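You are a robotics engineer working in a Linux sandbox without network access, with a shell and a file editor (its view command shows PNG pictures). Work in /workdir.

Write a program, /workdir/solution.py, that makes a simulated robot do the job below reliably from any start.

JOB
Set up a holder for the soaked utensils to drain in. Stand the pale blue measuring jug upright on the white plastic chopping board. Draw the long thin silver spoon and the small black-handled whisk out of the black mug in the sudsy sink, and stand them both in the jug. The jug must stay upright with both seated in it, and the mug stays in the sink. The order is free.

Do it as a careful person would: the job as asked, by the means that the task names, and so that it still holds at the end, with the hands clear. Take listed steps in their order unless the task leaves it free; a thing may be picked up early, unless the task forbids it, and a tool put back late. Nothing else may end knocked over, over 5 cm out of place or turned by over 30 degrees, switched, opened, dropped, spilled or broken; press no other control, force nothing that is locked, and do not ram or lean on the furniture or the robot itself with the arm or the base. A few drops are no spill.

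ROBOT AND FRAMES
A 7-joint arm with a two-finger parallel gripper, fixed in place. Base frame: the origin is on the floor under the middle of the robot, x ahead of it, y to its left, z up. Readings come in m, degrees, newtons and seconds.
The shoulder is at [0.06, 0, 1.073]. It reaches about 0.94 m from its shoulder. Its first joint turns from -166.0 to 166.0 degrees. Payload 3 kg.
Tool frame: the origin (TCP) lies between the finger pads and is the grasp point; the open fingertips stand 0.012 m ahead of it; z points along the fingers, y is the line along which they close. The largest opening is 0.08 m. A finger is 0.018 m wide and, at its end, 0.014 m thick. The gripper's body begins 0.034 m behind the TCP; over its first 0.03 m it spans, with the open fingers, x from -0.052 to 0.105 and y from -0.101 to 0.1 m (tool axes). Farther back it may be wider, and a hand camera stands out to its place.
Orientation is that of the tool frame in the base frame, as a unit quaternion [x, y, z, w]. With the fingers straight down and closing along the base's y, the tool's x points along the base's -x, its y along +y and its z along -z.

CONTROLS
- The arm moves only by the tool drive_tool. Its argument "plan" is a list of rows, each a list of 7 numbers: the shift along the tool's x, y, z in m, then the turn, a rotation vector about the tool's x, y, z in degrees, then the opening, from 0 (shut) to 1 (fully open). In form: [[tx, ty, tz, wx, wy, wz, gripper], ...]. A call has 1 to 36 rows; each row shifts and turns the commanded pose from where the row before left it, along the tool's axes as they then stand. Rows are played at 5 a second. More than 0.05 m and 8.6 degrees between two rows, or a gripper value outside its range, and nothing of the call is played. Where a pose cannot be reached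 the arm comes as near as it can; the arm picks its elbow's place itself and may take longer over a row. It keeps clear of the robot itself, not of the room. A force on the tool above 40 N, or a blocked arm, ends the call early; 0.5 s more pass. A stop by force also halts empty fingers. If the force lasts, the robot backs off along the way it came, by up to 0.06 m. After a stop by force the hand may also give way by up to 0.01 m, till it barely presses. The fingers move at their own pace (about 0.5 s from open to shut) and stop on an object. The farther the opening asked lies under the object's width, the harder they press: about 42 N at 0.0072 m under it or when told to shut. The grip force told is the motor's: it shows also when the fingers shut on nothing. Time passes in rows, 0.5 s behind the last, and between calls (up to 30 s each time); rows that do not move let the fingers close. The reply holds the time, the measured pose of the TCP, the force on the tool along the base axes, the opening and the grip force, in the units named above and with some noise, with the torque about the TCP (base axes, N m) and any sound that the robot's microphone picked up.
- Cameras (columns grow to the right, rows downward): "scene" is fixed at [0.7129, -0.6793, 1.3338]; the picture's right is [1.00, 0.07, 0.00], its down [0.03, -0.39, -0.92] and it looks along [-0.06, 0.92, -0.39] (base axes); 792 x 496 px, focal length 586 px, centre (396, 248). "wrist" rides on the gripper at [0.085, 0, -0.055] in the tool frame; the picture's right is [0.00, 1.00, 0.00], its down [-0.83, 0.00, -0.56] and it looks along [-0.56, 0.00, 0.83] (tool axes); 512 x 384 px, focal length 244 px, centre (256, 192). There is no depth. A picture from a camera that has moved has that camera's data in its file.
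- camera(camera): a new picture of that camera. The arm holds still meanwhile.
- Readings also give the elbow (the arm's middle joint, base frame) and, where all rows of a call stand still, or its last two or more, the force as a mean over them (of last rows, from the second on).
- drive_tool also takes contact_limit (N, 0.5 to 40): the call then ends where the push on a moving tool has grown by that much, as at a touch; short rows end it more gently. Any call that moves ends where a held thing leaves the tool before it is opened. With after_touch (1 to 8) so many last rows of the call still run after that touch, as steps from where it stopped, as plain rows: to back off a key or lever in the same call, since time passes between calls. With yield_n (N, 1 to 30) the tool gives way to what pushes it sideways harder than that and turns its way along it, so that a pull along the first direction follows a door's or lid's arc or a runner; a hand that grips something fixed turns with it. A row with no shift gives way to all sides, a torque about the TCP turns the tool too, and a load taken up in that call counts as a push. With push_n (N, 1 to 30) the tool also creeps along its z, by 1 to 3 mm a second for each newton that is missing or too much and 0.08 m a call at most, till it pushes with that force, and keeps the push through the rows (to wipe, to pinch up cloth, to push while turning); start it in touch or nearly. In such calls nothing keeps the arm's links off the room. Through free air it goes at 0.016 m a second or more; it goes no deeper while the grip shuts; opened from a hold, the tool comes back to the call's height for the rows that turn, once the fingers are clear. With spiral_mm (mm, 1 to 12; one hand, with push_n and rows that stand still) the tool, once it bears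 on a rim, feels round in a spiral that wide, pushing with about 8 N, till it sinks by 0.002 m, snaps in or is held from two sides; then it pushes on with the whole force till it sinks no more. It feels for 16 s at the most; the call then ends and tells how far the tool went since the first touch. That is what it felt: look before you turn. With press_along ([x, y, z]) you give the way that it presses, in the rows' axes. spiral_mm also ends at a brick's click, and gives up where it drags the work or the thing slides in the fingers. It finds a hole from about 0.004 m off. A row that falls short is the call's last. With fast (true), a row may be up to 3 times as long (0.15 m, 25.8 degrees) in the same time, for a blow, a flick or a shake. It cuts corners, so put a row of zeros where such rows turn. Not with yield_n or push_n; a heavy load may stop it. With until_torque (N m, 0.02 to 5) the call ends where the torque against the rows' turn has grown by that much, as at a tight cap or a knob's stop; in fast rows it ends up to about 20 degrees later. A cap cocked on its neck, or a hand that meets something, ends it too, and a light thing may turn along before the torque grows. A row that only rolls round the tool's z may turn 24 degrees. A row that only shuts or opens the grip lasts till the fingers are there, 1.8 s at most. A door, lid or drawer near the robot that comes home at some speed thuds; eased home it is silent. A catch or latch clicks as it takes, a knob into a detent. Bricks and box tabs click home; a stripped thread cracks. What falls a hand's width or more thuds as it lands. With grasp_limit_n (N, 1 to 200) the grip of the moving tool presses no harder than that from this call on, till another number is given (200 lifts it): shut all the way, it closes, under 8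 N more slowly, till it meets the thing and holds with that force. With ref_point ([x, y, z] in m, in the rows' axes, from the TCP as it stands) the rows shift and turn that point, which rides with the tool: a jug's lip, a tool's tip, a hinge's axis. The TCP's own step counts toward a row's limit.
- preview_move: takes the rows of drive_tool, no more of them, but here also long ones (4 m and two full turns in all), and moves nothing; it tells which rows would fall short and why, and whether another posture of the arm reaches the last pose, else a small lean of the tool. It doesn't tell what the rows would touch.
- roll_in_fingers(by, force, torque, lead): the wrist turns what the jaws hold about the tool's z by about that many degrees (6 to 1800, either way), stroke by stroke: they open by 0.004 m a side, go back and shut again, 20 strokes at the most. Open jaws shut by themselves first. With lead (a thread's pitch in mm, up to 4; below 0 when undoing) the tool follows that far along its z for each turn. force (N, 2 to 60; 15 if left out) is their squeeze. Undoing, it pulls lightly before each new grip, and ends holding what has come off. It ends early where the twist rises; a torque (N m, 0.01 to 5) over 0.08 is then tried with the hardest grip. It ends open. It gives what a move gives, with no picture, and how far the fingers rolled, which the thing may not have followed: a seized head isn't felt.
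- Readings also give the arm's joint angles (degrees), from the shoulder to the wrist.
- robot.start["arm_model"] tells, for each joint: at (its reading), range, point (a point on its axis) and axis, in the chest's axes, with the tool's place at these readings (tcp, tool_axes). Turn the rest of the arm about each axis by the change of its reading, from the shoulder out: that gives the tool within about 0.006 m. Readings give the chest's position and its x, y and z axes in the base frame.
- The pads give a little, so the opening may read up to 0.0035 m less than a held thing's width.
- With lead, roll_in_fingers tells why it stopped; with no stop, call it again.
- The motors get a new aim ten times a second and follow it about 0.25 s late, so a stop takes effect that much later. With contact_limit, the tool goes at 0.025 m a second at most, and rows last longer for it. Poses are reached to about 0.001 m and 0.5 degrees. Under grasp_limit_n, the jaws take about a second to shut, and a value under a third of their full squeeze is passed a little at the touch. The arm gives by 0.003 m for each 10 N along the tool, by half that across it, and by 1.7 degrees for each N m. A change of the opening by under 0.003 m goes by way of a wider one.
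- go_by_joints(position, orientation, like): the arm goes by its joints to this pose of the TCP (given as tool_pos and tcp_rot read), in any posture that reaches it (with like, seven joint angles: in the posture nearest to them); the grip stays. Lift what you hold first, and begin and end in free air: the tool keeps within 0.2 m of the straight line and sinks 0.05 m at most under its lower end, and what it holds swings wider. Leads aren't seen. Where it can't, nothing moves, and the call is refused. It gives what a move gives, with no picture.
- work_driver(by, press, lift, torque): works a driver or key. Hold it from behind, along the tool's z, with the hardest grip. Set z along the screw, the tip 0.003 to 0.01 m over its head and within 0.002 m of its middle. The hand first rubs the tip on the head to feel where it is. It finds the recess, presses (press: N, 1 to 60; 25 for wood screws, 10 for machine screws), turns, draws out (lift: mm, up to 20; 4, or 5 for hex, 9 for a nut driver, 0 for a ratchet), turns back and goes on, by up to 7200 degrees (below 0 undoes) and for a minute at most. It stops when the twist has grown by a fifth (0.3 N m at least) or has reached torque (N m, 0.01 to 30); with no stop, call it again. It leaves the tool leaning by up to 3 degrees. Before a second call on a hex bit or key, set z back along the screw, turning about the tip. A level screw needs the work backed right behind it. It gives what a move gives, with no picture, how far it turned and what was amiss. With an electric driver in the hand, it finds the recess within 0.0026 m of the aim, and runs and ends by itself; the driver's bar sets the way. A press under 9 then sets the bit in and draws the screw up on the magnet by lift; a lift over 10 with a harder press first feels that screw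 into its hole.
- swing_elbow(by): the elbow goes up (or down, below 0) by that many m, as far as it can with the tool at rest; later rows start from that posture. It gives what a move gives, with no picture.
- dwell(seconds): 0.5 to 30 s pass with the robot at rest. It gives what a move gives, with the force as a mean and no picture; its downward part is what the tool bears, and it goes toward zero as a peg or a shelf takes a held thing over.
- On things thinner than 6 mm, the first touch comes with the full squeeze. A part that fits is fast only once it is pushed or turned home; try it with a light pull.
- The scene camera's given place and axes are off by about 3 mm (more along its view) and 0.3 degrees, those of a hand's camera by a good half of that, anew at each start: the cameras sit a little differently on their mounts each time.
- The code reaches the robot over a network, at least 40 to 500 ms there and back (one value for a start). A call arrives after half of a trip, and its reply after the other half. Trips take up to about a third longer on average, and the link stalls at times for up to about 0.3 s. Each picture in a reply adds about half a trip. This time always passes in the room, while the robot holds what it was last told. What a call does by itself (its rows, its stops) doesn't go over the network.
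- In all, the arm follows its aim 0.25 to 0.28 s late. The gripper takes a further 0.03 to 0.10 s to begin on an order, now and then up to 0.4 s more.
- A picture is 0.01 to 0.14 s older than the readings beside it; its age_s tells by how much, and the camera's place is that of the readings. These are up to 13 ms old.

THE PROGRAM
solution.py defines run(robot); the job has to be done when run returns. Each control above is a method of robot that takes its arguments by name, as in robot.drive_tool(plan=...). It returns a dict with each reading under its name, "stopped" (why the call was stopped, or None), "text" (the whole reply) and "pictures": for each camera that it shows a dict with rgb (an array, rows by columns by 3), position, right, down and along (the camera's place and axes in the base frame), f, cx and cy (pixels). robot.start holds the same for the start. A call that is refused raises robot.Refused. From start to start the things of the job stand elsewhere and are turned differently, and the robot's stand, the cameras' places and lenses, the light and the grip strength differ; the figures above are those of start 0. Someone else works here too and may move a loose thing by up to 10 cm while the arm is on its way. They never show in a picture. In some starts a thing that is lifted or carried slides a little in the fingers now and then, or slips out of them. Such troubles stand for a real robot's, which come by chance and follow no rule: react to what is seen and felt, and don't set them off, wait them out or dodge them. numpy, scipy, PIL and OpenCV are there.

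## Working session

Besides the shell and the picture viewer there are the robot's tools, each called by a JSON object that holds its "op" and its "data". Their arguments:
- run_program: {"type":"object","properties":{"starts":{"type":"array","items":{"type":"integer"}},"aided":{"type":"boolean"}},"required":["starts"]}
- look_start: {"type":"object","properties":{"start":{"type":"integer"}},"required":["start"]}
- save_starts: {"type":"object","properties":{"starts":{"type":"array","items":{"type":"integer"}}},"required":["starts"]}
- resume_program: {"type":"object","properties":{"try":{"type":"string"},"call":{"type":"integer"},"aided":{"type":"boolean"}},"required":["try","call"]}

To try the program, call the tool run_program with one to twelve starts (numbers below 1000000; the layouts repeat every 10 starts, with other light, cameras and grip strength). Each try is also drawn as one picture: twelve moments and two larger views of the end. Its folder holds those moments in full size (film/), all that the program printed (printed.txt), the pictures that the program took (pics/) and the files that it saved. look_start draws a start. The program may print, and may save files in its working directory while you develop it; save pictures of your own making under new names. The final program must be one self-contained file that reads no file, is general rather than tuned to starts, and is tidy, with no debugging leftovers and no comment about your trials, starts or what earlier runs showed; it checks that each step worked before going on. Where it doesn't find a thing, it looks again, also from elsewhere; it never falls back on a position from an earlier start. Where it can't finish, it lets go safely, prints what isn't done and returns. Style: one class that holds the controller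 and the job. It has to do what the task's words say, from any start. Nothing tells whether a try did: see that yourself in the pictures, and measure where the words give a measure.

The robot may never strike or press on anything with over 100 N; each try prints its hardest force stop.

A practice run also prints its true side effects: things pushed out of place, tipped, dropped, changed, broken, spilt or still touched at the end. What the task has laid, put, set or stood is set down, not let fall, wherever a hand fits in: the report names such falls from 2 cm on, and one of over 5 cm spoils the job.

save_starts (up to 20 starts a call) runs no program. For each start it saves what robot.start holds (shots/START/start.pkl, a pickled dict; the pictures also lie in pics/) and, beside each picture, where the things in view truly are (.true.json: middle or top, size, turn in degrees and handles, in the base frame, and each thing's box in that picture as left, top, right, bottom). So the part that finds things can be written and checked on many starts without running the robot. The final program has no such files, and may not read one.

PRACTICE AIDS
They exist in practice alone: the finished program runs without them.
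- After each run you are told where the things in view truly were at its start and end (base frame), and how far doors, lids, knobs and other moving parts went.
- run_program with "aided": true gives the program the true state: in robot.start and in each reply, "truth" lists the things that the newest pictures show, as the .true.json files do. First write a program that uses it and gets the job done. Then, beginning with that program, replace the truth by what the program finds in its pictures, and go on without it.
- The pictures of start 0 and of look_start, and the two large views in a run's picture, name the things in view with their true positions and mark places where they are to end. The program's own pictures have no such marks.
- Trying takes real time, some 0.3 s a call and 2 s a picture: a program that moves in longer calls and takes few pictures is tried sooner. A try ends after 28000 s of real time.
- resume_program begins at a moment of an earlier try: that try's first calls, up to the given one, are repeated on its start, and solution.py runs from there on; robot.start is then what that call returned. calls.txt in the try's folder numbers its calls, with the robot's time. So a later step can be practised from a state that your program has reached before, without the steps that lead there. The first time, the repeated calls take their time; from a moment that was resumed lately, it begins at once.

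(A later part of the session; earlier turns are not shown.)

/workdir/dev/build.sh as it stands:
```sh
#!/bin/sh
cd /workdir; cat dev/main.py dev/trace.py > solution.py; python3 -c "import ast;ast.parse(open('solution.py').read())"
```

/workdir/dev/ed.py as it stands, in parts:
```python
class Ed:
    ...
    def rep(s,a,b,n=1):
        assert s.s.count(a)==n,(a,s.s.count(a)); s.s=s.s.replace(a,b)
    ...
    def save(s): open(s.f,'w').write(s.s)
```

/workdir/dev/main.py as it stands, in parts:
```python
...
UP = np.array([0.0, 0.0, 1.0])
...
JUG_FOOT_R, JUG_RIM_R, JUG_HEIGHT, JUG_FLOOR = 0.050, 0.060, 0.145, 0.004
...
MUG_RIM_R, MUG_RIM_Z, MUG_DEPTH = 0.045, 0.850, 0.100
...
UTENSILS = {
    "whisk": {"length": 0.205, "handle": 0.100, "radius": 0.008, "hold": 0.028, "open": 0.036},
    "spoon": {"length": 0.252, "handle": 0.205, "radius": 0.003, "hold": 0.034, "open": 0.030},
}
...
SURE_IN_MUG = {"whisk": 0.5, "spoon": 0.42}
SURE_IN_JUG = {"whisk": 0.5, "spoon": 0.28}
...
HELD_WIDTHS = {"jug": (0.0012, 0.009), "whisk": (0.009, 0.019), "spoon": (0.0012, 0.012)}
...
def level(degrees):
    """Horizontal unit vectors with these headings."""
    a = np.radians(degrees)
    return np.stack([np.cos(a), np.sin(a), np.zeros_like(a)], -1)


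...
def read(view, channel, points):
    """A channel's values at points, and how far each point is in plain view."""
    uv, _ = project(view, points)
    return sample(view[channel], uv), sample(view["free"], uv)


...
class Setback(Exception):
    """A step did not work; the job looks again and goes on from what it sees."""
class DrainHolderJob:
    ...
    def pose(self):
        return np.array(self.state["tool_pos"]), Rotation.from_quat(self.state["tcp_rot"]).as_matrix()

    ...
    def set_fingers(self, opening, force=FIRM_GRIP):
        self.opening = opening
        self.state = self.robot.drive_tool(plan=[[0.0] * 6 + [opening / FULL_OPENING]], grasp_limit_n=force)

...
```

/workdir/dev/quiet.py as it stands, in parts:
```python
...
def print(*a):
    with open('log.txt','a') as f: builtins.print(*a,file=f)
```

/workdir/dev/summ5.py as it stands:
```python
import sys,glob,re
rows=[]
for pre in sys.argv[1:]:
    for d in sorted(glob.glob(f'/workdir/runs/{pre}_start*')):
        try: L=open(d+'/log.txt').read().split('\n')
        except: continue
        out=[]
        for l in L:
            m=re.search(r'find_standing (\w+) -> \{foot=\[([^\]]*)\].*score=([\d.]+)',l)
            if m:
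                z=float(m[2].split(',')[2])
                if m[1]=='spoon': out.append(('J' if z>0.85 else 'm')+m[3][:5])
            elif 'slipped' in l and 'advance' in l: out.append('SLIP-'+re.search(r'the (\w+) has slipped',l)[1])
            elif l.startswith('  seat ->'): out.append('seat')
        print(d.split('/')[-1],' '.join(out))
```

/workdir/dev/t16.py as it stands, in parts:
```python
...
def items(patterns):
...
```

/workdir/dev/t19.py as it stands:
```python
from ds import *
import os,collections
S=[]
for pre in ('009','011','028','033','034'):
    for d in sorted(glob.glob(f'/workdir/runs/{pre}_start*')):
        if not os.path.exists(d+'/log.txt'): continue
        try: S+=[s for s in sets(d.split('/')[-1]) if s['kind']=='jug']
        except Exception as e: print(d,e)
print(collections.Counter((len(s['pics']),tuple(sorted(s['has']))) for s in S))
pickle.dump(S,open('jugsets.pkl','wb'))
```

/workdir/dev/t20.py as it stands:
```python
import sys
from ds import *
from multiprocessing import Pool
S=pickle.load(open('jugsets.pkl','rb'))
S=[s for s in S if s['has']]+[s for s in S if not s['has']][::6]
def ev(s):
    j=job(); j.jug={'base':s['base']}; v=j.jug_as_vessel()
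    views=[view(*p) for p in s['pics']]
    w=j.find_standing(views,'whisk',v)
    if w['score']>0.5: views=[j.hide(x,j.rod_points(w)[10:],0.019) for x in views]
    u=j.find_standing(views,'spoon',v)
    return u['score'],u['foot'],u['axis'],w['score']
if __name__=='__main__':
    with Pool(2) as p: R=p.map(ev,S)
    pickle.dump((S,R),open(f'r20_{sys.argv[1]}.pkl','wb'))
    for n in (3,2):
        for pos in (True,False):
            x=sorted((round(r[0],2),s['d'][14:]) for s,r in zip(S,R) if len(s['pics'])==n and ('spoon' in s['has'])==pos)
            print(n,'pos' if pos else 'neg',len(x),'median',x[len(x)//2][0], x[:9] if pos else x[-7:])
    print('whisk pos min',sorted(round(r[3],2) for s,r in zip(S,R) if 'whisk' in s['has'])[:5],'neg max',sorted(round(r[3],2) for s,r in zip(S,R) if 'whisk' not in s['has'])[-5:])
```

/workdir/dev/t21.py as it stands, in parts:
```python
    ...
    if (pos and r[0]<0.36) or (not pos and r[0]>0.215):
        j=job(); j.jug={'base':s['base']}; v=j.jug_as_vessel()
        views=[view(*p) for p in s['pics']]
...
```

View /workdir/dev/m1.png

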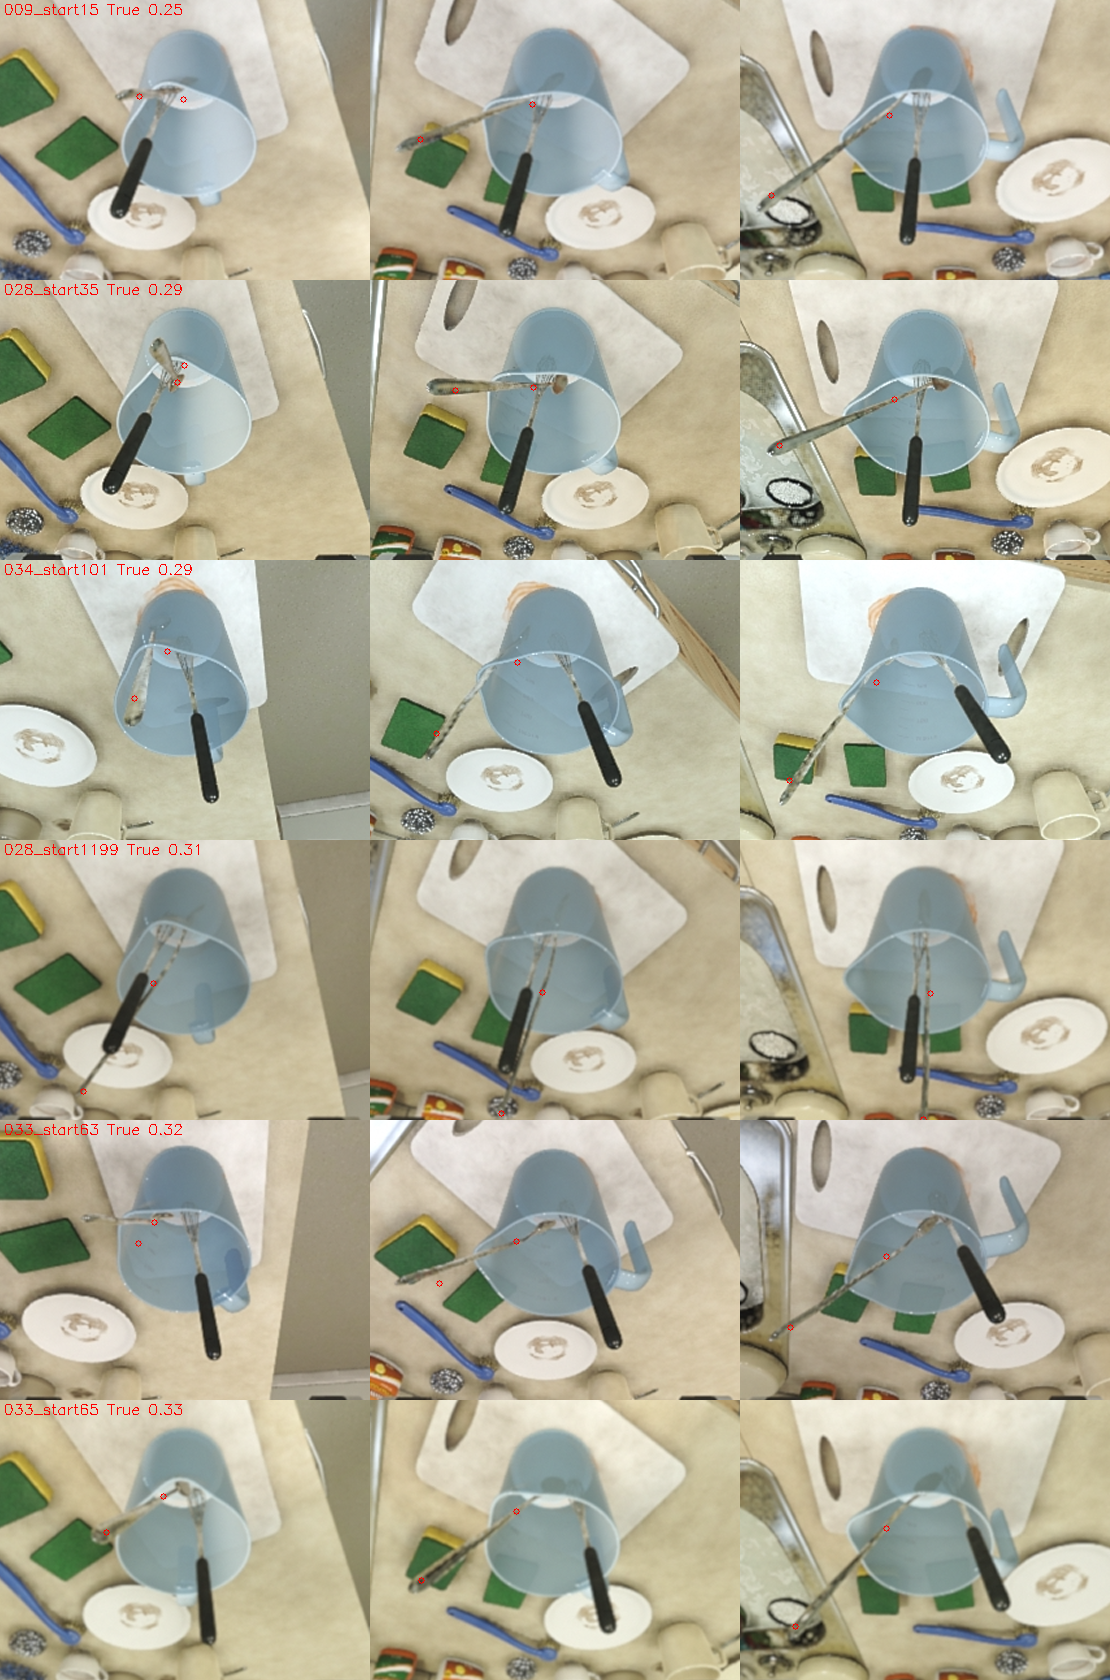

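```bash
cd /workdir/dev && cp main.py main_v5.py && cat ed.py && python3 - <<'EOF'
from ed import Ed
e=Ed()
e.rep('''        rests = rim + level(np.arange(0, 360, 4.0)) * (vessel["radius"] - shape["radius"])
''','''        rests = np.vstack([rim + level(np.arange(0, 360, 4.0)) * (vessel["radius"] - shape["radius"]), *vessel["spout"]])
''')
e.rep('''            beyond = np.linalg.norm((foot + axis * depth / axis[:, 2:] - rim)[:, :2], axis=1) + shape["radius"] - vessel["radius"]
''','''            rest = foot + axis * depth / axis[:, 2:]
            beyond = np.linalg.norm((rest - rim)[:, :2], axis=1) + shape["radius"] - vessel["radius"]
            for spot in vessel["spout"]:
                beyond = np.minimum(beyond, np.linalg.norm(rest - spot, axis=1) - 0.004)
''')
e.rep('''"depth": MUG_DEPTH, "sure": SURE_IN_MUG}''','''"depth": MUG_DEPTH, "spout": [], "sure": SURE_IN_MUG}''')
e.rep('''        return {"rim": self.jug["base"] + UP * JUG_HEIGHT, "radius": JUG_RIM_R - 0.002, "floor": JUG_FOOT_R - 0.006,
                "depth": JUG_HEIGHT - JUG_FLOOR, "sure": SURE_IN_JUG}''','''        rim = self.jug["base"] + UP * JUG_HEIGHT
        spout = [rim - level(self.jug["handle"] + a) * r for a in (-9, -3, 3, 9) for r in (JUG_RIM_R, JUG_RIM_R + 0.005)]
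        return {"rim": rim, "radius": JUG_RIM_R - 0.002, "floor": JUG_FOOT_R - 0.006,
                "depth": JUG_HEIGHT - JUG_FLOOR, "spout": spout, "sure": SURE_IN_JUG}''')
e.save()
EOF
sed -i "s/base=np.array(eval(re.search(r'base=(\\\\\[.\*?\\\\\])',l).group(1))),/&handle=float(re.search(r'handle=(\\\\S+)',l).group(1)),/" ds.py; grep -n "kind='jug'" ds.py; python3 t19.py; sed -i "s/j.jug={'base':s\['base'\]}/j.jug={'base':s['base'],'handle':s['handle']}/" t20.py t21.py; export OMP_NUM_THREADS=1 OPENBLAS_NUM_THREADS=1; python3 t20.py spout
```

```text
class Ed:
    def __init__(s,f='/workdir/dev/main.py'): s.f=f; s.s=open(f).read()
    def rep(s,a,b,n=1):
        assert s.s.count(a)==n,(a,s.s.count(a)); s.s=s.s.replace(a,b)
    def between(s,a,b,new):
        i=s.s.index(a); j=s.s.index(b,i+1); s.s=s.s[:i]+new+s.s[j:]
    def save(s): open(s.f,'w').write(s.s)
28:                if len(pend)>=2 and len(pend)<=3: out.append(dict(d=d,kind='jug',pics=pend,base=np.array(eval(re.search(r'base=(\[.*?\])',l).group(1))),handle=float(re.search(r'handle=(\S+)',l).group(1)),has=set(seated)))
Counter({(3, ()): 215, (3, ('spoon', 'whisk')): 61, (3, ('whisk',)): 60, (2, ()): 16, (2, ('spoon', 'whisk')): 13, (2, ('whisk',)): 2})
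3 pos 61 median 0.54 [(0.31, '028_start1199'), (0.33, '033_start65'), (0.34, '033_start61'), (0.35, '033_start63'), (0.38, '034_start102'), (0.4, '009_start11'), (0.4, '033_start74'), (0.4, '034_start101'), (0.41, '009_start15')]
3 neg 95 median 0.16 [(0.2, '028_start52'), (0.2, '034_start106'), (0.21, '028_start39'), (0.21, '033_start66'), (0.21, '034_start101'), (0.22, '028_start1019'), (0.23, '034_start109')]
2 pos 13 median 0.35 [(0.32, '009_start14'), (0.32, '011_start44'), (0.33, '033_start99'), (0.34, '011_start44'), (0.35, '011_start44'), (0.35, '011_start44'), (0.35, '011_start48'), (0.52, '011_start44'), (0.53, '011_start44')]
2 neg 6 median 0.26 [(0.19, '009_start19'), (0.19, '009_start19'), (0.2, '009_start19'), (0.26, '034_start104'), (0.3, '034_start104'), (0.35, '011_start40')]
whisk pos min [0.62, 0.65, 0.68, 0.69, 0.7] neg max [0.13, 0.13, 0.14, 0.14, 0.24]
```

```bash
cd /workdir/dev && cp main.py main_v5b.py && python3 - <<'EOF'
from ed import Ed
e=Ed()
e.rep('''(0.55 * radius, radius) if name == "whisk" else (0.0016, 0.0045)''','''(0.55 * radius, radius) if name == "whisk" else (0.0016, np.interp(spots, (0.12, 0.25), (0.0040, 0.0065))[:, None])''')
e.save()
EOF
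export OMP_NUM_THREADS=1 OPENBLAS_NUM_THREADS=1; python3 t20.py wide; cp main_v5b.py main.py; python3 - <<'EOF'
from ed import Ed
e=Ed()
e.rep('''(vessel["radius"] + 0.002), 0.012)''','''(vessel["radius"] + 0.002), 0.007)''')
e.save()
EOF
python3 t20.py rim;  cp main_v5b.py main.py
```

```text
3 pos 61 median 0.54 [(0.3, '028_start1199'), (0.36, '033_start63'), (0.37, '033_start61'), (0.37, '033_start74'), (0.37, '034_start102'), (0.38, '034_start101'), (0.39, '009_start15'), (0.39, '033_start65'), (0.41, '011_start50')]
3 neg 95 median 0.19 [(0.21, '034_start105'), (0.22, '009_start16'), (0.22, '011_start43'), (0.22, '033_start74'), (0.22, '034_start100'), (0.23, '034_start118'), (0.24, '009_start13')]
2 pos 13 median 0.44 [(0.28, '011_start48'), (0.31, '033_start99'), (0.4, '009_start14'), (0.42, '011_start44'), (0.42, '011_start44'), (0.43, '011_start44'), (0.44, '011_start44'), (0.52, '011_start44'), (0.54, '011_start44')]
2 neg 6 median 0.32 [(0.27, '034_start104'), (0.3, '009_start19'), (0.31, '009_start19'), (0.32, '009_start19'), (0.34, '034_start104'), (0.35, '011_start40')]
whisk pos min [0.62, 0.65, 0.68, 0.69, 0.7] neg max [0.13, 0.13, 0.14, 0.14, 0.24]
3 pos 61 median 0.62 [(0.31, '028_start1199'), (0.34, '033_start61'), (0.4, '009_start11'), (0.41, '033_start63'), (0.45, '034_start101'), (0.46, '034_start106'), (0.47, '033_start65'), (0.47, '033_start68'), (0.48, '034_start102')]
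3 neg 95 median 0.22 [(0.27, '028_start56'), (0.28, '028_start57'), (0.28, '033_start62'), (0.28, '034_start105'), (0.28, '034_start118'), (0.3, '011_start46'), (0.32, '009_start13')]
2 pos 13 median 0.57 [(0.46, '011_start48'), (0.48, '011_start44'), (0.5, '011_start44'), (0.5, '011_start44'), (0.5, '011_start44'), (0.54, '033_start99'), (0.57, '009_start14'), (0.58, '011_start44'), (0.6, '011_start44')]
2 neg 6 median 0.65 [(0.31, '034_start104'), (0.43, '011_start40'), (0.6, '034_start104'), (0.65, '009_start19'), (0.65, '009_start19'), (0.65, '009_start19')]
whisk pos min [0.62, 0.65, 0.68, 0.69, 0.7] neg max [0.13, 0.13, 0.14, 0.14, 0.24]
```

```bash
cd /workdir/dev && python3 - <<'EOF'
from ed import Ed
e=Ed()
e.rep('''        self.in_jug = {}
        self.drawn = set()
''','''        self.in_jug, self.left_hand_at = {}, {}
''')
e.rep('''            self.held = {"name": name}
        else:''','''            self.held = {"name": name}
            self.left_hand_at.pop(name, None)
        else:''')
e.rep('''    def check_grip(self):
        if self.held and self.state["opening"] < HELD_WIDTHS[self.held["name"]][0]:
            name, self.held = self.held["name"], None
            raise Setback(f"the {name} has slipped out of the fingers")
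''','''    def note_empty_hand(self):
        """Remember where the held thing has left the hand; returns its name."""
        name, self.held = self.held["name"], None
        self.left_hand_at[name] = self.pose[0]
        return name

    def check_grip(self):
        if self.held and self.state["opening"] < HELD_WIDTHS[self.held["name"]][0]:
            raise Setback(f"the {self.note_empty_hand()} has slipped out of the fingers")
''')
e.rep('''        self.held = None
        self.set_fingers(opening)
''','''        self.note_empty_hand()
        self.set_fingers(opening)
''')
e.rep('''        """See where the board and the jug are, and which of the utensils taken so far stand in the jug."""''','''        """See where the board and the jug are, and which of the utensils that left the hand nearby stand in the jug."""''')
e.rep('''        expected = self.drawn - ({self.held["name"]} if self.held else set())
        for sides in ((32, 0, -32), (-70, -45), (45, 70)):
''','''        expected = {name for name, spot in self.left_hand_at.items()
                    if name in UTENSILS and np.linalg.norm((spot - self.jug["base"])[:2]) < 0.35}
        for sides in ((32, 0, -32), (-70, -45, -15), (15, 45, 70)):
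''')
e.rep('''        self.drawn.add(name)
''','')
e.rep('''        if name in self.drawn:
''','''        if name in self.left_hand_at:
''')
e.save()
EOF
grep -n "drawn" main.py; ./build.sh
```

```text
571:        """This position, drawn in toward the robot as far as the arm's length asks."""
```

{"op": "run_program", "data": {"starts": [104,120,121,122,123,124,125,126,127,128,129,134]}}

```text
start 104: the program ran to its end; ended at 186 s after 109 calls; force stops 0; side effects: none; picture: runs/035_start104/film.png
truly, at the start (base frame, m): measuring jug middle [0.341, 0.752, 0.972], turned -2.0 degrees; plastic board middle [0.343, 0.552, 0.905], turned -177.0 degrees; long spoon middle [0.757, 0.204, 0.87], turned -158.0 degrees; small whisk middle [0.713, 0.171, 0.845], turned 84.0 degrees
truly, at the end (base frame, m): measuring jug middle [0.358, 0.549, 0.983], turned -11.0 degrees; plastic board middle [0.343, 0.552, 0.905], turned -177.0 degrees; long spoon middle [0.377, 0.509, 1.04], turned 102.0 degrees; small whisk middle [0.323, 0.583, 1.015], turned -53.0 degrees
truly, parts that move: top kitchen drawer slides from 0 (shut) to 475 (open) mm: 0 at the start, 0 to 0 on the way, 0 at the end; second kitchen drawer slides from 0 (shut) to 475 (open) mm: 0 at the start, 0 to 0 on the way, 0 at the end; hot tap turns from 0 (shut) to 80 (open) degrees: 0 at the start, 0 to 0 on the way, 0 at the end; tap spout turns from -50 (shut) to 50 (open) degrees: 50 at the start, 50 to 50 on the way, 50 at the end; cold tap turns from 0 (shut) to 80 (open) degrees: 0 at the start, 0 to 0 on the way, 0 at the end; spray bottle trigger turns from 0 (shut) to 20 (open) degrees: -0 at the start, -0 to -0 on the way, -0 at the end
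Done: the jug stands on the board with the whisk and the spoon in it.

start 120: the program ran to its end; ended at 205 s after 107 calls; force stops 0; side effects: none; picture: runs/035_start120/film.png
truly, at the start (base frame, m): measuring jug middle [0.519, 0.529, 0.972], turned 37.0 degrees; plastic board middle [0.5, 0.235, 0.905], turned 103.0 degrees; long spoon middle [0.907, -0.096, 0.87], turned -158.0 degrees; small whisk middle [0.863, -0.128, 0.845], turned 84.0 degrees; scouring pad middle [0.745, 0.255, 0.905]; sponge middle [0.73, 0.135, 0.916]; top kitchen drawer middle [0.622, 0.385, 0.777], slid to 0.0 (shut 0.0, open 0.475); side plate middle [0.755, 0.435, 0.91], turned -90.0 degrees
truly, at the end (base frame, m): measuring jug middle [0.515, 0.234, 0.983], turned 18.0 degrees; plastic board middle [0.5, 0.235, 0.905], turned 103.0 degrees; long spoon middle [0.537, 0.193, 1.041], turned 136.0 degrees; small whisk middle [0.505, 0.269, 1.016], turned -92.0 degrees
truly, parts that move: top kitchen drawer slides from 0 (shut) to 475 (open) mm: 0 at the start, 0 to 0 on the way, 0 at the end; second kitchen drawer slides from 0 (shut) to 475 (open) mm: 0 at the start, 0 to 0 on the way, 0 at the end; hot tap turns from 0 (shut) to 80 (open) degrees: 0 at the start, 0 to 0 on the way, 0 at the end; tap spout turns from -50 (shut) to 50 (open) degrees: 50 at the start, 50 to 50 on the way, 50 at the end; cold tap turns from 0 (shut) to 80 (open) degrees: 0 at the start, 0 to 0 on the way, 0 at the end; spray bottle trigger turns from 0 (shut) to 20 (open) degrees: -0 at the start, -0 to -0 on the way, -0 at the end
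Done: the jug stands on the board with the whisk and the spoon in it.

start 121: the program ran to its end; ended at 191 s after 107 calls; force stops 0; side effects: none; picture: runs/035_start121/film.png
truly, at the start (base frame, m): measuring jug middle [0.411, 0.747, 0.972], turned 121.0 degrees; plastic board middle [0.416, 0.314, 0.905], turned 88.0 degrees; long spoon middle [0.857, -0.096, 0.87], turned -158.0 degrees; small whisk middle [0.813, -0.129, 0.845], turned 84.0 degrees; sponge middle [0.68, 0.135, 0.916]; scouring pad middle [0.695, 0.255, 0.905]
truly, at the end (base frame, m): measuring jug middle [0.412, 0.324, 0.983], turned 95.0 degrees; plastic board middle [0.416, 0.314, 0.905], turned 88.0 degrees; long spoon middle [0.456, 0.283, 1.041], turned 152.0 degrees; small whisk middle [0.407, 0.347, 1.016], turned -79.0 degrees
truly, parts that move: top kitchen drawer slides from 0 (shut) to 475 (open) mm: 0 at the start, 0 to 0 on the way, 0 at the end; hot tap turns from 0 (shut) to 80 (open) degrees: 0 at the start, 0 to 0 on the way, 0 at the end; tap spout turns from -50 (shut) to 50 (open) degrees: 50 at the start, 50 to 50 on the way, 50 at the end; cold tap turns from 0 (shut) to 80 (open) degrees: 0 at the start, 0 to 0 on the way, 0 at the end; spray bottle trigger turns from 0 (shut) to 20 (open) degrees: -0 at the start, -0 to -0 on the way, -0 at the end
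Done: the jug stands on the board with the whisk and the spoon in it.

start 122: the program ran to its end; ended at 202 s after 107 calls; force stops 0; side effects: none; picture: runs/035_start122/film.png
truly, at the start (base frame, m): measuring jug middle [0.495, 0.605, 0.972], turned -21.0 degrees; plastic board middle [0.499, 0.216, 0.905], turned 180.0 degrees; long spoon middle [0.907, -0.096, 0.87], turned -158.0 degrees; small whisk middle [0.863, -0.129, 0.845], turned 84.0 degrees
truly, at the end (base frame, m): measuring jug middle [0.508, 0.2, 0.983], turned -53.0 degrees; plastic board middle [0.499, 0.216, 0.905], turned 180.0 degrees; long spoon middle [0.515, 0.163, 1.04], turned 81.0 degrees; small whisk middle [0.502, 0.249, 1.015], turned -92.0 degrees
truly, parts that move: top kitchen drawer slides from 0 (shut) to 475 (open) mm: 0 at the start, 0 to 0 on the way, 0 at the end; hot tap turns from 0 (shut) to 80 (open) degrees: 0 at the start, 0 to 0 on the way, 0 at the end; tap spout turns from -50 (shut) to 50 (open) degrees: 50 at the start, 50 to 50 on the way, 50 at the end; cold tap turns from 0 (shut) to 80 (open) degrees: 0 at the start, 0 to 0 on the way, 0 at the end
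Done: the jug stands on the board with the whisk and the spoon in it.

start 123: the program ran to its end; ended at 192 s after 112 calls; force stops 0; side effects: none; picture: runs/035_start123/film.png
truly, at the start (base frame, m): measuring jug middle [0.391, 0.8, 0.972], turned 142.0 degrees; plastic board middle [0.43, 0.44, 0.905], turned -90.0 degrees; long spoon middle [0.807, 0.154, 0.87], turned -158.0 degrees; small whisk middle [0.763, 0.122, 0.845], turned 84.0 degrees
truly, at the end (base frame, m): measuring jug middle [0.416, 0.453, 0.983], turned 128.0 degrees; plastic board middle [0.43, 0.44, 0.905], turned -90.0 degrees; long spoon middle [0.45, 0.391, 1.039], turned 97.0 degrees; small whisk middle [0.41, 0.478, 1.016], turned -71.0 degrees; sponge middle [0.63, 0.385, 0.916]
truly, parts that move: top kitchen drawer slides from 0 (shut) to 475 (open) mm: 0 at the start, 0 to 0 on the way, 0 at the end; hot tap turns from 0 (shut) to 80 (open) degrees: 0 at the start, 0 to 0 on the way, 0 at the end; tap spout turns from -50 (shut) to 50 (open) degrees: 50 at the start, 50 to 50 on the way, 50 at the end; cold tap turns from 0 (shut) to 80 (open) degrees: 0 at the start, 0 to 0 on the way, 0 at the end; spray bottle trigger turns from 0 (shut) to 20 (open) degrees: -0 at the start, -0 to -0 on the way, -0 at the end
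Done: the jug stands on the board with the whisk and the spoon in it.

start 124: the program ran to its end; ended at 186 s after 114 calls; force stops 0; side effects: none; picture: runs/035_start124/film.png
truly, at the start (base frame, m): measuring jug middle [0.341, 0.752, 0.972], turned -2.0 degrees; plastic board middle [0.343, 0.552, 0.905], turned -177.0 degrees; long spoon middle [0.757, 0.204, 0.87], turned -158.0 degrees; small whisk middle [0.713, 0.171, 0.845], turned 84.0 degrees; sponge middle [0.58, 0.435, 0.916]
truly, at the end (base frame, m): measuring jug middle [0.356, 0.552, 0.983], turned -11.0 degrees; plastic board middle [0.343, 0.552, 0.905], turned -177.0 degrees; long spoon middle [0.3, 0.56, 1.024], turned -17.0 degrees; small whisk middle [0.32, 0.587, 1.015], turned -45.0 degrees
truly, parts that move: top kitchen drawer slides from 0 (shut) to 475 (open) mm: 0 at the start, 0 to 0 on the way, 0 at the end; hot tap turns from 0 (shut) to 80 (open) degrees: 0 at the start, 0 to 0 on the way, 0 at the end; tap spout turns from -50 (shut) to 50 (open) degrees: 50 at the start, 50 to 50 on the way, 50 at the end; cold tap turns from 0 (shut) to 80 (open) degrees: 0 at the start, 0 to 0 on the way, 0 at the end; spray bottle trigger turns from 0 (shut) to 20 (open) degrees: -0 at the start, -0 to -0 on the way, -0 at the end
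Done: the jug stands on the board with the whisk and the spoon in it.

start 125: the program ran to its end; ended at 201 s after 111 calls; force stops 0; side effects: none; picture: runs/035_start125/film.png
truly, at the start (base frame, m): measuring jug middle [0.497, 0.507, 0.972], turned 94.0 degrees; plastic board middle [0.532, 0.231, 0.905], turned -97.0 degrees; long spoon middle [0.907, -0.096, 0.87], turned -158.0 degrees; jug top [0.498, 0.492, 0.904], turned 94.0 degrees; small whisk middle [0.863, -0.128, 0.845], turned 84.0 degrees
truly, at the end (base frame, m): measuring jug middle [0.542, 0.236, 0.983], turned 77.0 degrees; plastic board middle [0.532, 0.231, 0.905], turned -97.0 degrees; long spoon middle [0.561, 0.184, 1.042], turned 112.0 degrees; jug top [0.539, 0.222, 0.915], turned 77.0 degrees; small whisk middle [0.544, 0.259, 1.015], turned -100.0 degrees; sponge middle [0.73, 0.135, 0.916]; scouring pad middle [0.745, 0.255, 0.905]
truly, parts that move: top kitchen drawer slides from 0 (shut) to 475 (open) mm: 0 at the start, 0 to 0 on the way, 0 at the end; hot tap turns from 0 (shut) to 80 (open) degrees: 0 at the start, 0 to 0 on the way, 0 at the end; tap spout turns from -50 (shut) to 50 (open) degrees: 50 at the start, 50 to 50 on the way, 50 at the end; cold tap turns from 0 (shut) to 80 (open) degrees: 0 at the start, 0 to 0 on the way, 0 at the end
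Done: the jug stands on the board with the whisk and the spoon in it.

start 126: the program ran to its end; ended at 226 s after 109 calls; force stops 0; side effects: none; picture: runs/035_start126/film.png
truly, at the start (base frame, m): measuring jug middle [0.408, 0.574, 0.972], turned -94.0 degrees; plastic board middle [0.435, 0.178, 0.905], turned 93.0 degrees; long spoon middle [0.857, -0.146, 0.87], turned -158.0 degrees; jug top [0.409, 0.589, 0.904], turned -94.0 degrees; small whisk middle [0.813, -0.179, 0.845], turned 84.0 degrees
truly, at the end (base frame, m): measuring jug middle [0.427, 0.167, 0.983], turned -130.0 degrees; plastic board middle [0.435, 0.178, 0.905], turned 93.0 degrees; long spoon middle [0.473, 0.146, 1.041], turned 124.0 degrees; jug top [0.436, 0.179, 0.915], turned -130.0 degrees; small whisk middle [0.441, 0.219, 1.016], turned -97.0 degrees
truly, parts that move: top kitchen drawer slides from 0 (shut) to 475 (open) mm: 0 at the start, 0 to 0 on the way, 0 at the end; hot tap turns from 0 (shut) to 80 (open) degrees: 0 at the start, 0 to 0 on the way, 0 at the end; tap spout turns from -50 (shut) to 50 (open) degrees: 50 at the start, 50 to 50 on the way, 50 at the end; cold tap turns from 0 (shut) to 80 (open) degrees: 0 at the start, 0 to 0 on the way, 0 at the end
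Done: the jug stands on the board with the whisk and the spoon in it.

start 127: the program ran to its end; ended at 226 s after 126 calls; force stops 0; side effects: none; picture: runs/035_start127/film.png
truly, at the start (base frame, m): measuring jug middle [0.782, 0.035, 0.972], turned 154.0 degrees; plastic board middle [0.476, -0.199, 0.905], turned -124.0 degrees; long spoon middle [0.538, -0.745, 0.87], turned 157.0 degrees; jug top [0.795, 0.028, 0.904], turned 154.0 degrees; small whisk middle [0.484, -0.736, 0.845], turned 39.0 degrees; side plate middle [0.806, -0.261, 0.91], turned -135.0 degrees; mug middle [0.922, -0.102, 0.954], turned 65.0 degrees
truly, at the end (base frame, m): measuring jug middle [0.479, -0.197, 0.983], turned 124.0 degrees; plastic board middle [0.476, -0.199, 0.905], turned -124.0 degrees; long spoon middle [0.47, -0.258, 1.041], turned 52.0 degrees; small whisk middle [0.518, -0.188, 1.015], turned -145.0 degrees
truly, parts that move: hot tap turns from 0 (shut) to 80 (open) degrees: 0 at the start, 0 to 0 on the way, 0 at the end; tap spout turns from -50 (shut) to 50 (open) degrees: 50 at the start, 50 to 50 on the way, 50 at the end; cold tap turns from 0 (shut) to 80 (open) degrees: 0 at the start, 0 to 0 on the way, 0 at the end
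Done: the jug stands on the board with the whisk and the spoon in it.

start 128: the program ran to its end; ended at 212 s after 111 calls; force stops 0; side effects: none; picture: runs/035_start128/film.png
truly, at the start (base frame, m): measuring jug middle [0.816, 0.079, 0.972], turned 61.0 degrees; plastic board middle [0.581, -0.146, 0.905], turned 38.0 degrees; long spoon middle [0.609, -0.674, 0.87], turned 157.0 degrees; small whisk middle [0.555, -0.666, 0.845], turned 39.0 degrees
truly, at the end (base frame, m): measuring jug middle [0.594, -0.138, 0.983], turned 42.0 degrees; plastic board middle [0.581, -0.146, 0.905], turned 38.0 degrees; long spoon middle [0.558, -0.179, 1.017], turned 23.0 degrees; small whisk middle [0.612, -0.122, 1.016], turned -135.0 degrees
truly, parts that move: hot tap turns from 0 (shut) to 80 (open) degrees: 0 at the start, 0 to 0 on the way, 0 at the end; tap spout turns from -50 (shut) to 50 (open) degrees: 50 at the start, 50 to 50 on the way, 50 at the end; cold tap turns from 0 (shut) to 80 (open) degrees: 0 at the start, 0 to 0 on the way, 0 at the end
Done: the jug stands on the board with the whisk and the spoon in it.

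start 129: the program ran to its end; ended at 196 s after 109 calls; force stops 0; side effects: none; picture: runs/035_start129/film.png
truly, at the start (base frame, m): measuring jug middle [-0.002, 0.745, 0.972], turned 141.0 degrees; plastic board middle [0.174, 0.492, 0.905], turned -50.0 degrees; long spoon middle [0.674, 0.538, 0.87], turned -113.0 degrees; small whisk middle [0.666, 0.484, 0.845], turned 129.0 degrees; sponge middle [0.385, 0.576, 0.916]; scouring pad middle [0.311, 0.672, 0.905]
truly, at the end (base frame, m): measuring jug middle [0.166, 0.509, 0.983], turned 126.0 degrees; plastic board middle [0.174, 0.492, 0.905], turned -50.0 degrees; long spoon middle [0.224, 0.491, 1.038], turned 157.0 degrees; small whisk middle [0.146, 0.526, 1.017], turned -43.0 degrees
truly, parts that move: top kitchen drawer slides from 0 (shut) to 475 (open) mm: 0 at the start, 0 to 0 on the way, 0 at the end; second kitchen drawer slides from 0 (shut) to 475 (open) mm: 0 at the start, 0 to 0 on the way, 0 at the end; hot tap turns from 0 (shut) to 80 (open) degrees: 0 at the start, 0 to 0 on the way, 0 at the end; tap spout turns from -50 (shut) to 50 (open) degrees: 50 at the start, 50 to 50 on the way, 50 at the end; cold tap turns from 0 (shut) to 80 (open) degrees: 0 at the start, 0 to 0 on the way, 0 at the end; spray bottle trigger turns from 0 (shut) to 20 (open) degrees: -0 at the start, -0 to -0 on the way, -0 at the end
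Done: the jug stands on the board with the whisk and the spoon in it.

start 134: the program ran to its end; ended at 196 s after 108 calls; force stops 0; side effects: none; picture: runs/035_start134/film.png
truly, at the start (base frame, m): measuring jug middle [0.341, 0.752, 0.972], turned -2.0 degrees; plastic board middle [0.343, 0.552, 0.905], turned -177.0 degrees; long spoon middle [0.757, 0.204, 0.87], turned -158.0 degrees; small whisk middle [0.713, 0.172, 0.845], turned 84.0 degrees; sponge middle [0.58, 0.435, 0.916]; scouring pad middle [0.595, 0.555, 0.905]
truly, at the end (base frame, m): measuring jug middle [0.357, 0.55, 0.983], turned -11.0 degrees; plastic board middle [0.343, 0.552, 0.905], turned -177.0 degrees; long spoon middle [0.374, 0.512, 1.038], turned 119.0 degrees; small whisk middle [0.321, 0.586, 1.016], turned -52.0 degrees
truly, parts that move: top kitchen drawer slides from 0 (shut) to 475 (open) mm: 0 at the start, 0 to 0 on the way, 0 at the end; second kitchen drawer slides from 0 (shut) to 475 (open) mm: 0 at the start, 0 to 0 on the way, 0 at the end; hot tap turns from 0 (shut) to 80 (open) degrees: 0 at the start, 0 to 0 on the way, 0 at the end; tap spout turns from -50 (shut) to 50 (open) degrees: 50 at the start, 50 to 50 on the way, 50 at the end; cold tap turns from 0 (shut) to 80 (open) degrees: 0 at the start, 0 to 0 on the way, 0 at the end; spray bottle trigger turns from 0 (shut) to 20 (open) degrees: -0 at the start, -0 to -0 on the way, -0 at the end
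Done: the jug stands on the board with the whisk and the spoon in it.
```

```bash
cd /workdir && python3 dev/summ5.py 035; python3 dev/summ2.py 035; cat dev/drop.py; grep -n -E "find_|grip|draw|seat|inspect|advance|RAISED|measure" runs/035_start127/log.txt | cut -c1-200 | tail -42; grep -E "find_jug|grip|move_jug" runs/035_start125/log.txt | cut -c1-200
```

```text
035_start104 m0.704 seat m0.713 seat J0.443
035_start120 m0.75 seat m0.751 seat J0.629
035_start121 m0.684 seat m0.697 seat J0.560
035_start122 m0.745 seat m0.746 seat J0.473
035_start123 m0.668 seat m0.658 seat J0.422
035_start124 m0.655 seat m0.636 seat J0.522
035_start125 m0.684 seat m0.659 seat J0.622
035_start126 m0.747 seat m0.695 seat J0.497
035_start127 m0.672 seat m0.706 seat J0.509
035_start128 m0.717 seat m0.757 seat J0.567
035_start129 m0.759 seat m0.811 seat J0.511
035_start134 m0.676 seat m0.674 seat J0.375
035_start104
m26.5 dz=8c m35.5 dz=-0c 
035_start120
m30 dz=-3c m55.25 dz=-2c 
035_start121
m32.25 dz=-5c m39.25 dz=0c 
035_start122
m24.75 dz=-4c m59 dz=2c 
035_start123
m28.85 dz=-6c m26.25 dz=11c 
035_start124
m28 dz=-0c m36.5 dz=1c 
035_start125
m30 dz=-5c m55 dz=-1c 
035_start126
m35 dz=-2c m40 dz=2c 
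035_start127
m35 dz=-3c m70 dz=-1c 
035_start128
m29 dz=-2c m75.25 dz=2c 
035_start129
m30 dz=-1c m48.25 dz=1c 
035_start134
m32.65 dz=-4c m31.75 dz=1c 

# ---- development: open the fingers once per utensil somewhere on the way
import random as _rd
_carry = DrainHolderJob.carry
_dropped = set()
_which = lambda s: ('whisk', 'spoon')[int(s.robot.start['pictures']['scene']['rgb'].sum()) % 2]
def _c(self, above, axes):
    name = self.held["name"]
    if name != _which(self) or name in _dropped: return _carry(self, above, axes)
    _dropped.add(name)
    rnd = _rd.Random(int(self.robot.start['pictures']['scene']['rgb'].sum()) + len(_dropped))
    f = self.follow
    def follow(poses, **o):
        del self.follow
        k = int(len(poses) * rnd.uniform(0.55, 0.9))
        f(poses[:k]); self.held = None; self.opening = 0.05
        f(poses[k:k + 3]); _log('DROP', name, np.round(poses[k][0], 3), k, len(poses))
        raise Setback(f"the {name} was dropped for a test")
    self.follow = follow
    _carry(self, above, axes)
DrainHolderJob.carry = _c
ROUNDS = 10
57:  advance -> True [6.3s]
61:  find_board -> {top=[0.474, -0.2, 0.911] heading=56 score=0.8166} [0.4s]
70:  find_jug -> {base=[0.488, -0.2075, 0.911] handle=124 score=0.5675} [0.8s]
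71:  find_jug -> {base=[0.488, -0.2075, 0.911] handle=124 score=0.5662} [0.2s]
72:  inspect -> None [1.7s]
77:  find_mug -> {rim=[0.5043, -0.708, 0.8541] score=0.7032} [0.0s]
85:  find_mug -> {rim=[0.5064, -0.7106, 0.8483] score=0.7739} [0.2s]
86:  find_standing whisk -> {foot=[0.5205, -0.7058, 0.7483] axis=[-0.3399, -0.2723, 0.9002] tip=[0.4508, -0.7616, 0.9328] score=0.8837} [0.4s]
87:  find_standing spoon -> {foot=[0.4969, -0.7235, 0.7497] axis=[0.3268, -0.1607, 0.9313] tip=[0.5792, -0.764, 0.9844] score=0.6726} [0.7s]
88:  plan_draw whisk -> ([0.4604, -0.754, 0.9076] z[0.22, -0.32, -0.92]y[0.94, -0.2, 0.29] 35) [0.5s]
93:  grip whisk -> True [0.0s]
96:  draw whisk -> None [0.7s]
98:  plan_seat -> ([0.5274, -0.1808, 1.0884] z[0.33, 0.22, -0.92]y[-0.56, 0.83, -0.0] [0.4979, -0.2008, 0.915]) [0.5s]
101:  find_jug -> {base=[0.487, -0.2, 0.911] handle=120 score=0.4309} [0.2s]
103:  measure_held -> 35 [0.0s]
104:  plan_seat -> ([0.5274, -0.1808, 1.0884] z[0.33, 0.22, -0.92]y[-0.56, 0.83, -0.0] [0.4979, -0.2008, 0.915]) [0.5s]
110:  seat -> None [1.6s]
111:  advance -> True [5.6s]
116:  find_board -> {top=[0.474, -0.202, 0.911] heading=55.5 score=0.7929} [0.4s]
124:  find_jug -> {base=[0.4885, -0.2075, 0.911] handle=124 score=0.5469} [0.6s]
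125:  find_jug -> {base=[0.488, -0.2075, 0.911] handle=124 score=0.535} [0.2s]
126:  find_standing whisk -> {foot=[0.4973, -0.202, 0.9121] axis=[0.2168, 0.1491, 0.9648] tip=[0.5418, -0.1715, 1.1099] score=0.9772} [0.5s]
127:  inspect -> None [2.0s]
132:  find_mug -> {rim=[0.506, -0.7103, 0.8458] score=0.7773} [0.0s]
140:  find_mug -> {rim=[0.5066, -0.712, 0.8453] score=0.8156} [0.2s]
141:  find_standing spoon -> {foot=[0.5024, -0.729, 0.7468] axis=[0.2938, -0.1262, 0.9475] tip=[0.5764, -0.7608, 0.9855] score=0.7063} [0.6s]
142:  plan_draw spoon -> ([0.5665, -0.7565, 0.9533] z[0.37, -0.73, -0.57]y[0.82, 0.55, -0.18] 70) [0.2s]
146:  grip spoon -> True [0.0s]
149:  draw spoon -> None [0.3s]
151:  plan_seat -> ([0.4634, -0.2593, 1.1304] z[0.63, 0.75, -0.2]y[-0.76, 0.65, 0.04] [0.478, -0.2291, 0.915]) [0.5s]
154:  find_jug -> {base=[0.487, -0.2005, 0.911] handle=120 score=0.4646} [0.3s]
156:  measure_held -> 70 [0.0s]
157:  plan_seat -> ([0.4634, -0.2593, 1.1304] z[0.63, 0.75, -0.2]y[-0.76, 0.65, 0.04] [0.478, -0.2291, 0.915]) [0.8s]
165:  seat -> None [2.1s]
166:  advance -> True [5.5s]
171:  find_board -> {top=[0.474, -0.202, 0.911] heading=55.5 score=0.7769} [0.4s]
181:  find_jug -> {base=[0.488, -0.211, 0.911] handle=124 score=0.5306} [0.6s]
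182:  find_jug -> {base=[0.4875, -0.211, 0.911] handle=124 score=0.5198} [0.2s]
183:  find_standing whisk -> {foot=[0.4983, -0.2051, 0.9121] axis=[0.2062, 0.1506, 0.9668] tip=[0.5405, -0.1742, 1.1103] score=0.9724} [0.4s]
184:  find_standing spoon -> {foot=[0.4826, -0.2444, 0.9145] axis=[-0.0978, -0.1193, 0.988] tip=[0.458, -0.2744, 1.1635] score=0.5091} [0.6s]
185:  inspect -> None [2.4s]
186:  advance -> False [2.4s]
  find_jug -> {base=[0.4985, 0.487, 0.9055] handle=96 score=0.6556} [0.9s]
  find_jug -> {base=[0.501, 0.4895, 0.9] handle=96 score=0.604} [0.8s]
  find_jug -> {base=[0.4995, 0.4885, 0.9] handle=92 score=0.6051} [0.3s]
  find_jug -> {base=[0.5, 0.489, 0.9] handle=92 score=0.4561} [0.2s]
  find_jug -> {base=[0.5, 0.489, 0.9] handle=96 score=0.4082} [0.2s]
  grip jug -> True [0.0s]
  move_jug -> None [0.6s]
  find_jug -> {base=[0.5385, 0.2265, 0.911] handle=76 score=0.4734} [0.6s]
  find_jug -> {base=[0.5375, 0.2265, 0.911] handle=72 score=0.5006} [0.2s]
  grip whisk -> True [0.0s]
  find_jug -> {base=[0.531, 0.2335, 0.911] handle=76 score=0.2722} [0.2s]
  find_jug -> {base=[0.539, 0.227, 0.911] handle=76 score=0.4658} [0.6s]
  find_jug -> {base=[0.5375, 0.2265, 0.911] handle=76 score=0.473} [0.2s]
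  grip spoon -> True [0.0s]
  find_jug -> {base=[0.5325, 0.234, 0.911] handle=76 score=0.4905} [0.2s]
  find_jug -> {base=[0.541, 0.219, 0.911] handle=76 score=0.4406} [0.6s]
  find_jug -> {base=[0.5395, 0.2185, 0.911] handle=76 score=0.4183} [0.2s]
```

```bash
cd /workdir && tail -36 runs/035_start125/log.txt | cut -c1-230 | head -24; echo; sed -n 157,165p runs/035_start127/log.txt | cut -c1-230; python3 - <<'EOF'
import glob,re,numpy as np
for pre in ('028','033','034','035'):
  for d in sorted(glob.glob(f'/workdir/runs/{pre}_start*')):
    L=open(d+'/log.txt').read().split('\n'); B=[]; last=None; ev=None
    for i,l in enumerate(L):
        if 'find_jug' in l and 'find_jug' in L[i+1] and 'camera' in L[i-1]:
            b=np.array(eval(re.search(r'base=(\[.*?\])',l)[1]))
            if ev=='seat' and last is not None: B.append(round(np.linalg.norm(b-last)*1000,1))
            last=b; ev=None
        if l.startswith('  seat ->'): ev='seat'
    print(d[14:],B,end=' | ')
EOF
```

```text
90 camera scene
  plan_seat -> ([0.5637, 0.1749, 1.1304] z[0.04, 0.89, -0.46]y[-0.99, 0.08, 0.08] [0.5493, 0.2053, 0.915]) [0.9s]
91 drive_tool 20  t 165.5 [0.5635, 0.1734, 1.35] F [-0.3, 0.0, -0.5] T [-0.01, 0.03, -0.04] o 0.0025 42.9 q [-40, -9, 35, 98, 60, 97, -95]  
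92 camera scene
  find_jug -> {base=[0.5325, 0.234, 0.911] handle=76 score=0.4905} [0.2s]
  check_jug -> None [0.2s]
  measure_held -> 55 [0.0s]
  plan_seat -> ([0.5637, 0.1749, 1.1304] z[0.04, 0.89, -0.46]y[-0.99, 0.08, 0.08] [0.5493, 0.2053, 0.915]) [0.8s]
93 drive_tool 3  t 168.2 [0.5639, 0.1755, 1.3489] F [0.5, 0.1, -0.5] T [-0.04, 0.01, 0.04] o 0.0025 43.2 q [-43, -14, 36, 105, 71, 94, -91]  
94 drive_tool 4  t 169.7 [0.5634, 0.1757, 1.3165] F [1.0, 0.9, -0.3] T [0.03, 0.0, 0.02] o 0.0025 42.3 q [-42, -15, 36, 110, 71, 92, -95]  
95 drive_tool 32 {'contact_limit': 2.5} t 176.8 [0.565, 0.176, 1.1606] F [0.5, 0.7, -0.5] T [0.09, 0.02, 0.02] o 0.0025 42.7 q [-39, -9, 38, 125, 72, 80, -111]  
96 drive_tool 31 {'contact_limit': 2.5} t 181.1 [0.5634, 0.176, 1.1297] F [-0.5, 0.1, 0.1] T [0.01, -0.04, -0.01] o 0.0025 43.2 q [-38, -7, 38, 128, 72, 77, -114] stopped in row 18: the force on the tool changed by as much as was 
97 drive_tool 1 {'grasp_limit_n': 200} t 182.2 [0.5634, 0.1759, 1.1297] F [-0.2, -0.4, 0.0] T [0.01, -0.03, 0.01] o 0.0303 0.0 q [-38, -7, 38, 128, 72, 77, -114]  
98 drive_tool 5  t 183.9 [0.5639, 0.1406, 1.1783] F [0.3, -0.2, 0.3] T [0.01, -0.01, 0.02] o 0.0303 0.1 q [-40, -10, 34, 124, 69, 84, -110]  
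  seat -> None [2.3s]
  advance -> True [5.8s]
99 drive_tool 2  t 185.0 [0.5632, 0.1398, 1.2512] F [-0.5, 1.2, -0.8] T [-0.03, 0.0, 0.03] o 0.0303 0.0 q [-39, -13, 31, 117, 69, 90, -103]  
100 drive_tool 15  t 188.8 [0.5203, 0.2208, 1.2614] F [1.2, 0.4, -0.1] T [-0.04, -0.01, 0.01] o 0.0798 0.1 q [-67, -16, 81, 89, 14, 103, -12]  
101 swing_elbow 0  t 189.9 [0.5203, 0.2203, 1.262] F [0.2, -0.3, 1.0] T [0.01, 0.01, 0.04] o 0.0798 0.0 q [-63, -10, 81, 90, 9, 102, -8]  
102 camera wrist
  find_board -> {top=[0.534, 0.226, 0.911] heading=81.5 score=0.7516} [0.3s]
103 drive_tool 7  t 192.6 [0.488, 0.1472, 1.2377] F [-0.7, -0.3, 0.5] T [0.01, -0.02, -0.01] o 0.0798 0.1 q [-33, -34, 36, 122, 32, 80, -62]  
104 swing_elbow 0  t 194.0 [0.4885, 0.1469, 1.238] F [-0.2, 0.2, -0.1] T [0.0, -0.01, -0.02] o 0.0798 0.0 q [-13, -28, 22, 123, 22, 75, -54]  
105 camera wrist

  plan_seat -> ([0.4634, -0.2593, 1.1304] z[0.63, 0.75, -0.2]y[-0.76, 0.65, 0.04] [0.478, -0.2291, 0.915]) [0.8s]
107 drive_tool 2  t 190.2 [0.4635, -0.261, 1.35] F [-0.5, -0.2, -0.1] T [0.01, 0.02, 0.01] o 0.0087 26.0 q [-137, 64, 118, 117, 18, 64, -70]  
108 drive_tool 4  t 191.7 [0.4644, -0.2581, 1.3164] F [-0.1, 0.0, 0.1] T [-0.05, -0.01, -0.01] o 0.0087 26.4 q [-138, 65, 116, 122, 18, 61, -73]  
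109 drive_tool 1  t 192.5 [0.463, -0.26, 1.3156] F [-0.6, 0.3, 0.4] T [-0.04, 0.02, -0.02] o 0.0087 25.8 q [-139, 65, 116, 121, 17, 62, -72]  
110 drive_tool 32 {'contact_limit': 2.5} t 199.6 [0.4642, -0.2576, 1.1619] F [-0.3, 0.4, 0.1] T [0.11, 0.03, -0.01] o 0.0085 25.7 q [-140, 70, 103, 134, 13, 55, -86]  
111 drive_tool 31 {'contact_limit': 2.5} t 203.9 [0.463, -0.2606, 1.129] F [0.3, -0.1, 1.4] T [0.04, -0.03, 0.01] o 0.0023 25.7 q [-140, 71, 99, 135, 11, 54, -88] stopped in row 18: the force on the tool changed by as much as was 
112 drive_tool 1 {'grasp_limit_n': 200} t 205.0 [0.463, -0.2606, 1.1289] F [0.6, -1.1, 0.1] T [0.0, 0.01, -0.04] o 0.0306 0.0 q [-140, 71, 99, 135, 11, 54, -88]  
113 drive_tool 5  t 206.6 [0.4367, -0.2938, 1.1728] F [0.2, 0.6, 0.1] T [0.0, 0.04, 0.01] o 0.0306 0.1 q [-143, 71, 103, 130, 11, 61, -84]  
  seat -> None [2.1s]
028_start1019 [np.float64(0.0), np.float64(0.7)] | 028_start1199 [np.float64(0.5), np.float64(0.0)] | 028_start35 [np.float64(0.5), np.float64(0.0)] | 028_start39 [np.float64(0.0), np.float64(0.0)] | 028_start49 [np.float64(0.0), np.float64(0.5)] | 028_start51 [np.float64(0.5), np.float64(0.5)] | 028_start52 [np.float64(0.5), np.float64(0.5)] | 028_start53 [np.float64(0.0), np.float64(0.0)] | 028_start55 [np.float64(0.5), np.float64(0.5)] | 028_start56 [np.float64(0.0), np.float64(0.0)] | 028_start57 [np.float64(0.7), np.float64(0.0)] | 028_start58 [np.float64(0.7), np.float64(0.5)] | 033_start60 [np.float64(4.0), np.float64(0.5)] | 033_start61 [np.float64(1.0), np.float64(0.5)] | 033_start62 [np.float64(2.1), np.float64(1.1)] | 033_start63 [np.float64(0.5), np.float64(0.5)] | 033_start65 [np.float64(0.5), np.float64(0.5)] | 033_start66 [np.float64(0.0), np.float64(0.0)] | 033_start67 [np.float64(0.7), np.float64(0.0)]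 | 033_start68 [np.float64(0.7), np.float64(0.0)] | 033_start74 [np.float64(10.4), np.float64(0.5)] | 033_start76 [np.float64(0.0), np.float64(0.0)] | 033_start77 [np.float64(0.7), np.float64(0.0)] | 033_start99 [np.float64(0.5), np.float64(0.5)] | 034_start100 [np.float64(0.0), np.float64(0.0)] | 034_start101 [np.float64(0.0), np.float64(0.7)] | 034_start102 [np.float64(0.7), np.float64(0.5)] | 034_start103 [np.float64(0.0), np.float64(0.7)] | 034_start104 [np.float64(0.0)] | 034_start105 [np.float64(0.0), np.float64(0.0)] | 034_start106 [np.float64(0.5), np.float64(0.5)] | 034_start107 [np.float64(0.5), np.float64(0.7)] | 034_start108 [np.float64(0.7), np.float64(0.5)] | 034_start109 [np.float64(0.0), np.float64(0.0)] | 034_start111 [np.float64(0.0), np.float64(0.0)] | 034_start118 [np.float64(0.5), np.float64(0.7)] | 035_start104 [np.float64(0.5), np.float64(0.5)] | 035_start120 [np.float64(0.7), np.float64(2.2)] | 035_start121 [np.float64(0.5), np.float64(0.0)] | 035_start122 [np.float64(0.0), np.float64(3.4)] | 035_start123 [np.float64(0.5), np.float64(0.5)] | 035_start124 [np.float64(0.5), np.float64(0.0)] | 035_start125 [np.float64(0.7), np.float64(8.2)] | 035_start126 [np.float64(0.7), np.float64(0.5)] | 035_start127 [np.float64(0.5), np.float64(3.5)] | 035_start128 [np.float64(0.0), np.float64(0.0)] | 035_start129 [np.float64(0.7), np.float64(0.0)] | 035_start134 [np.float64(0.5), np.float64(0.7)] | 
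```

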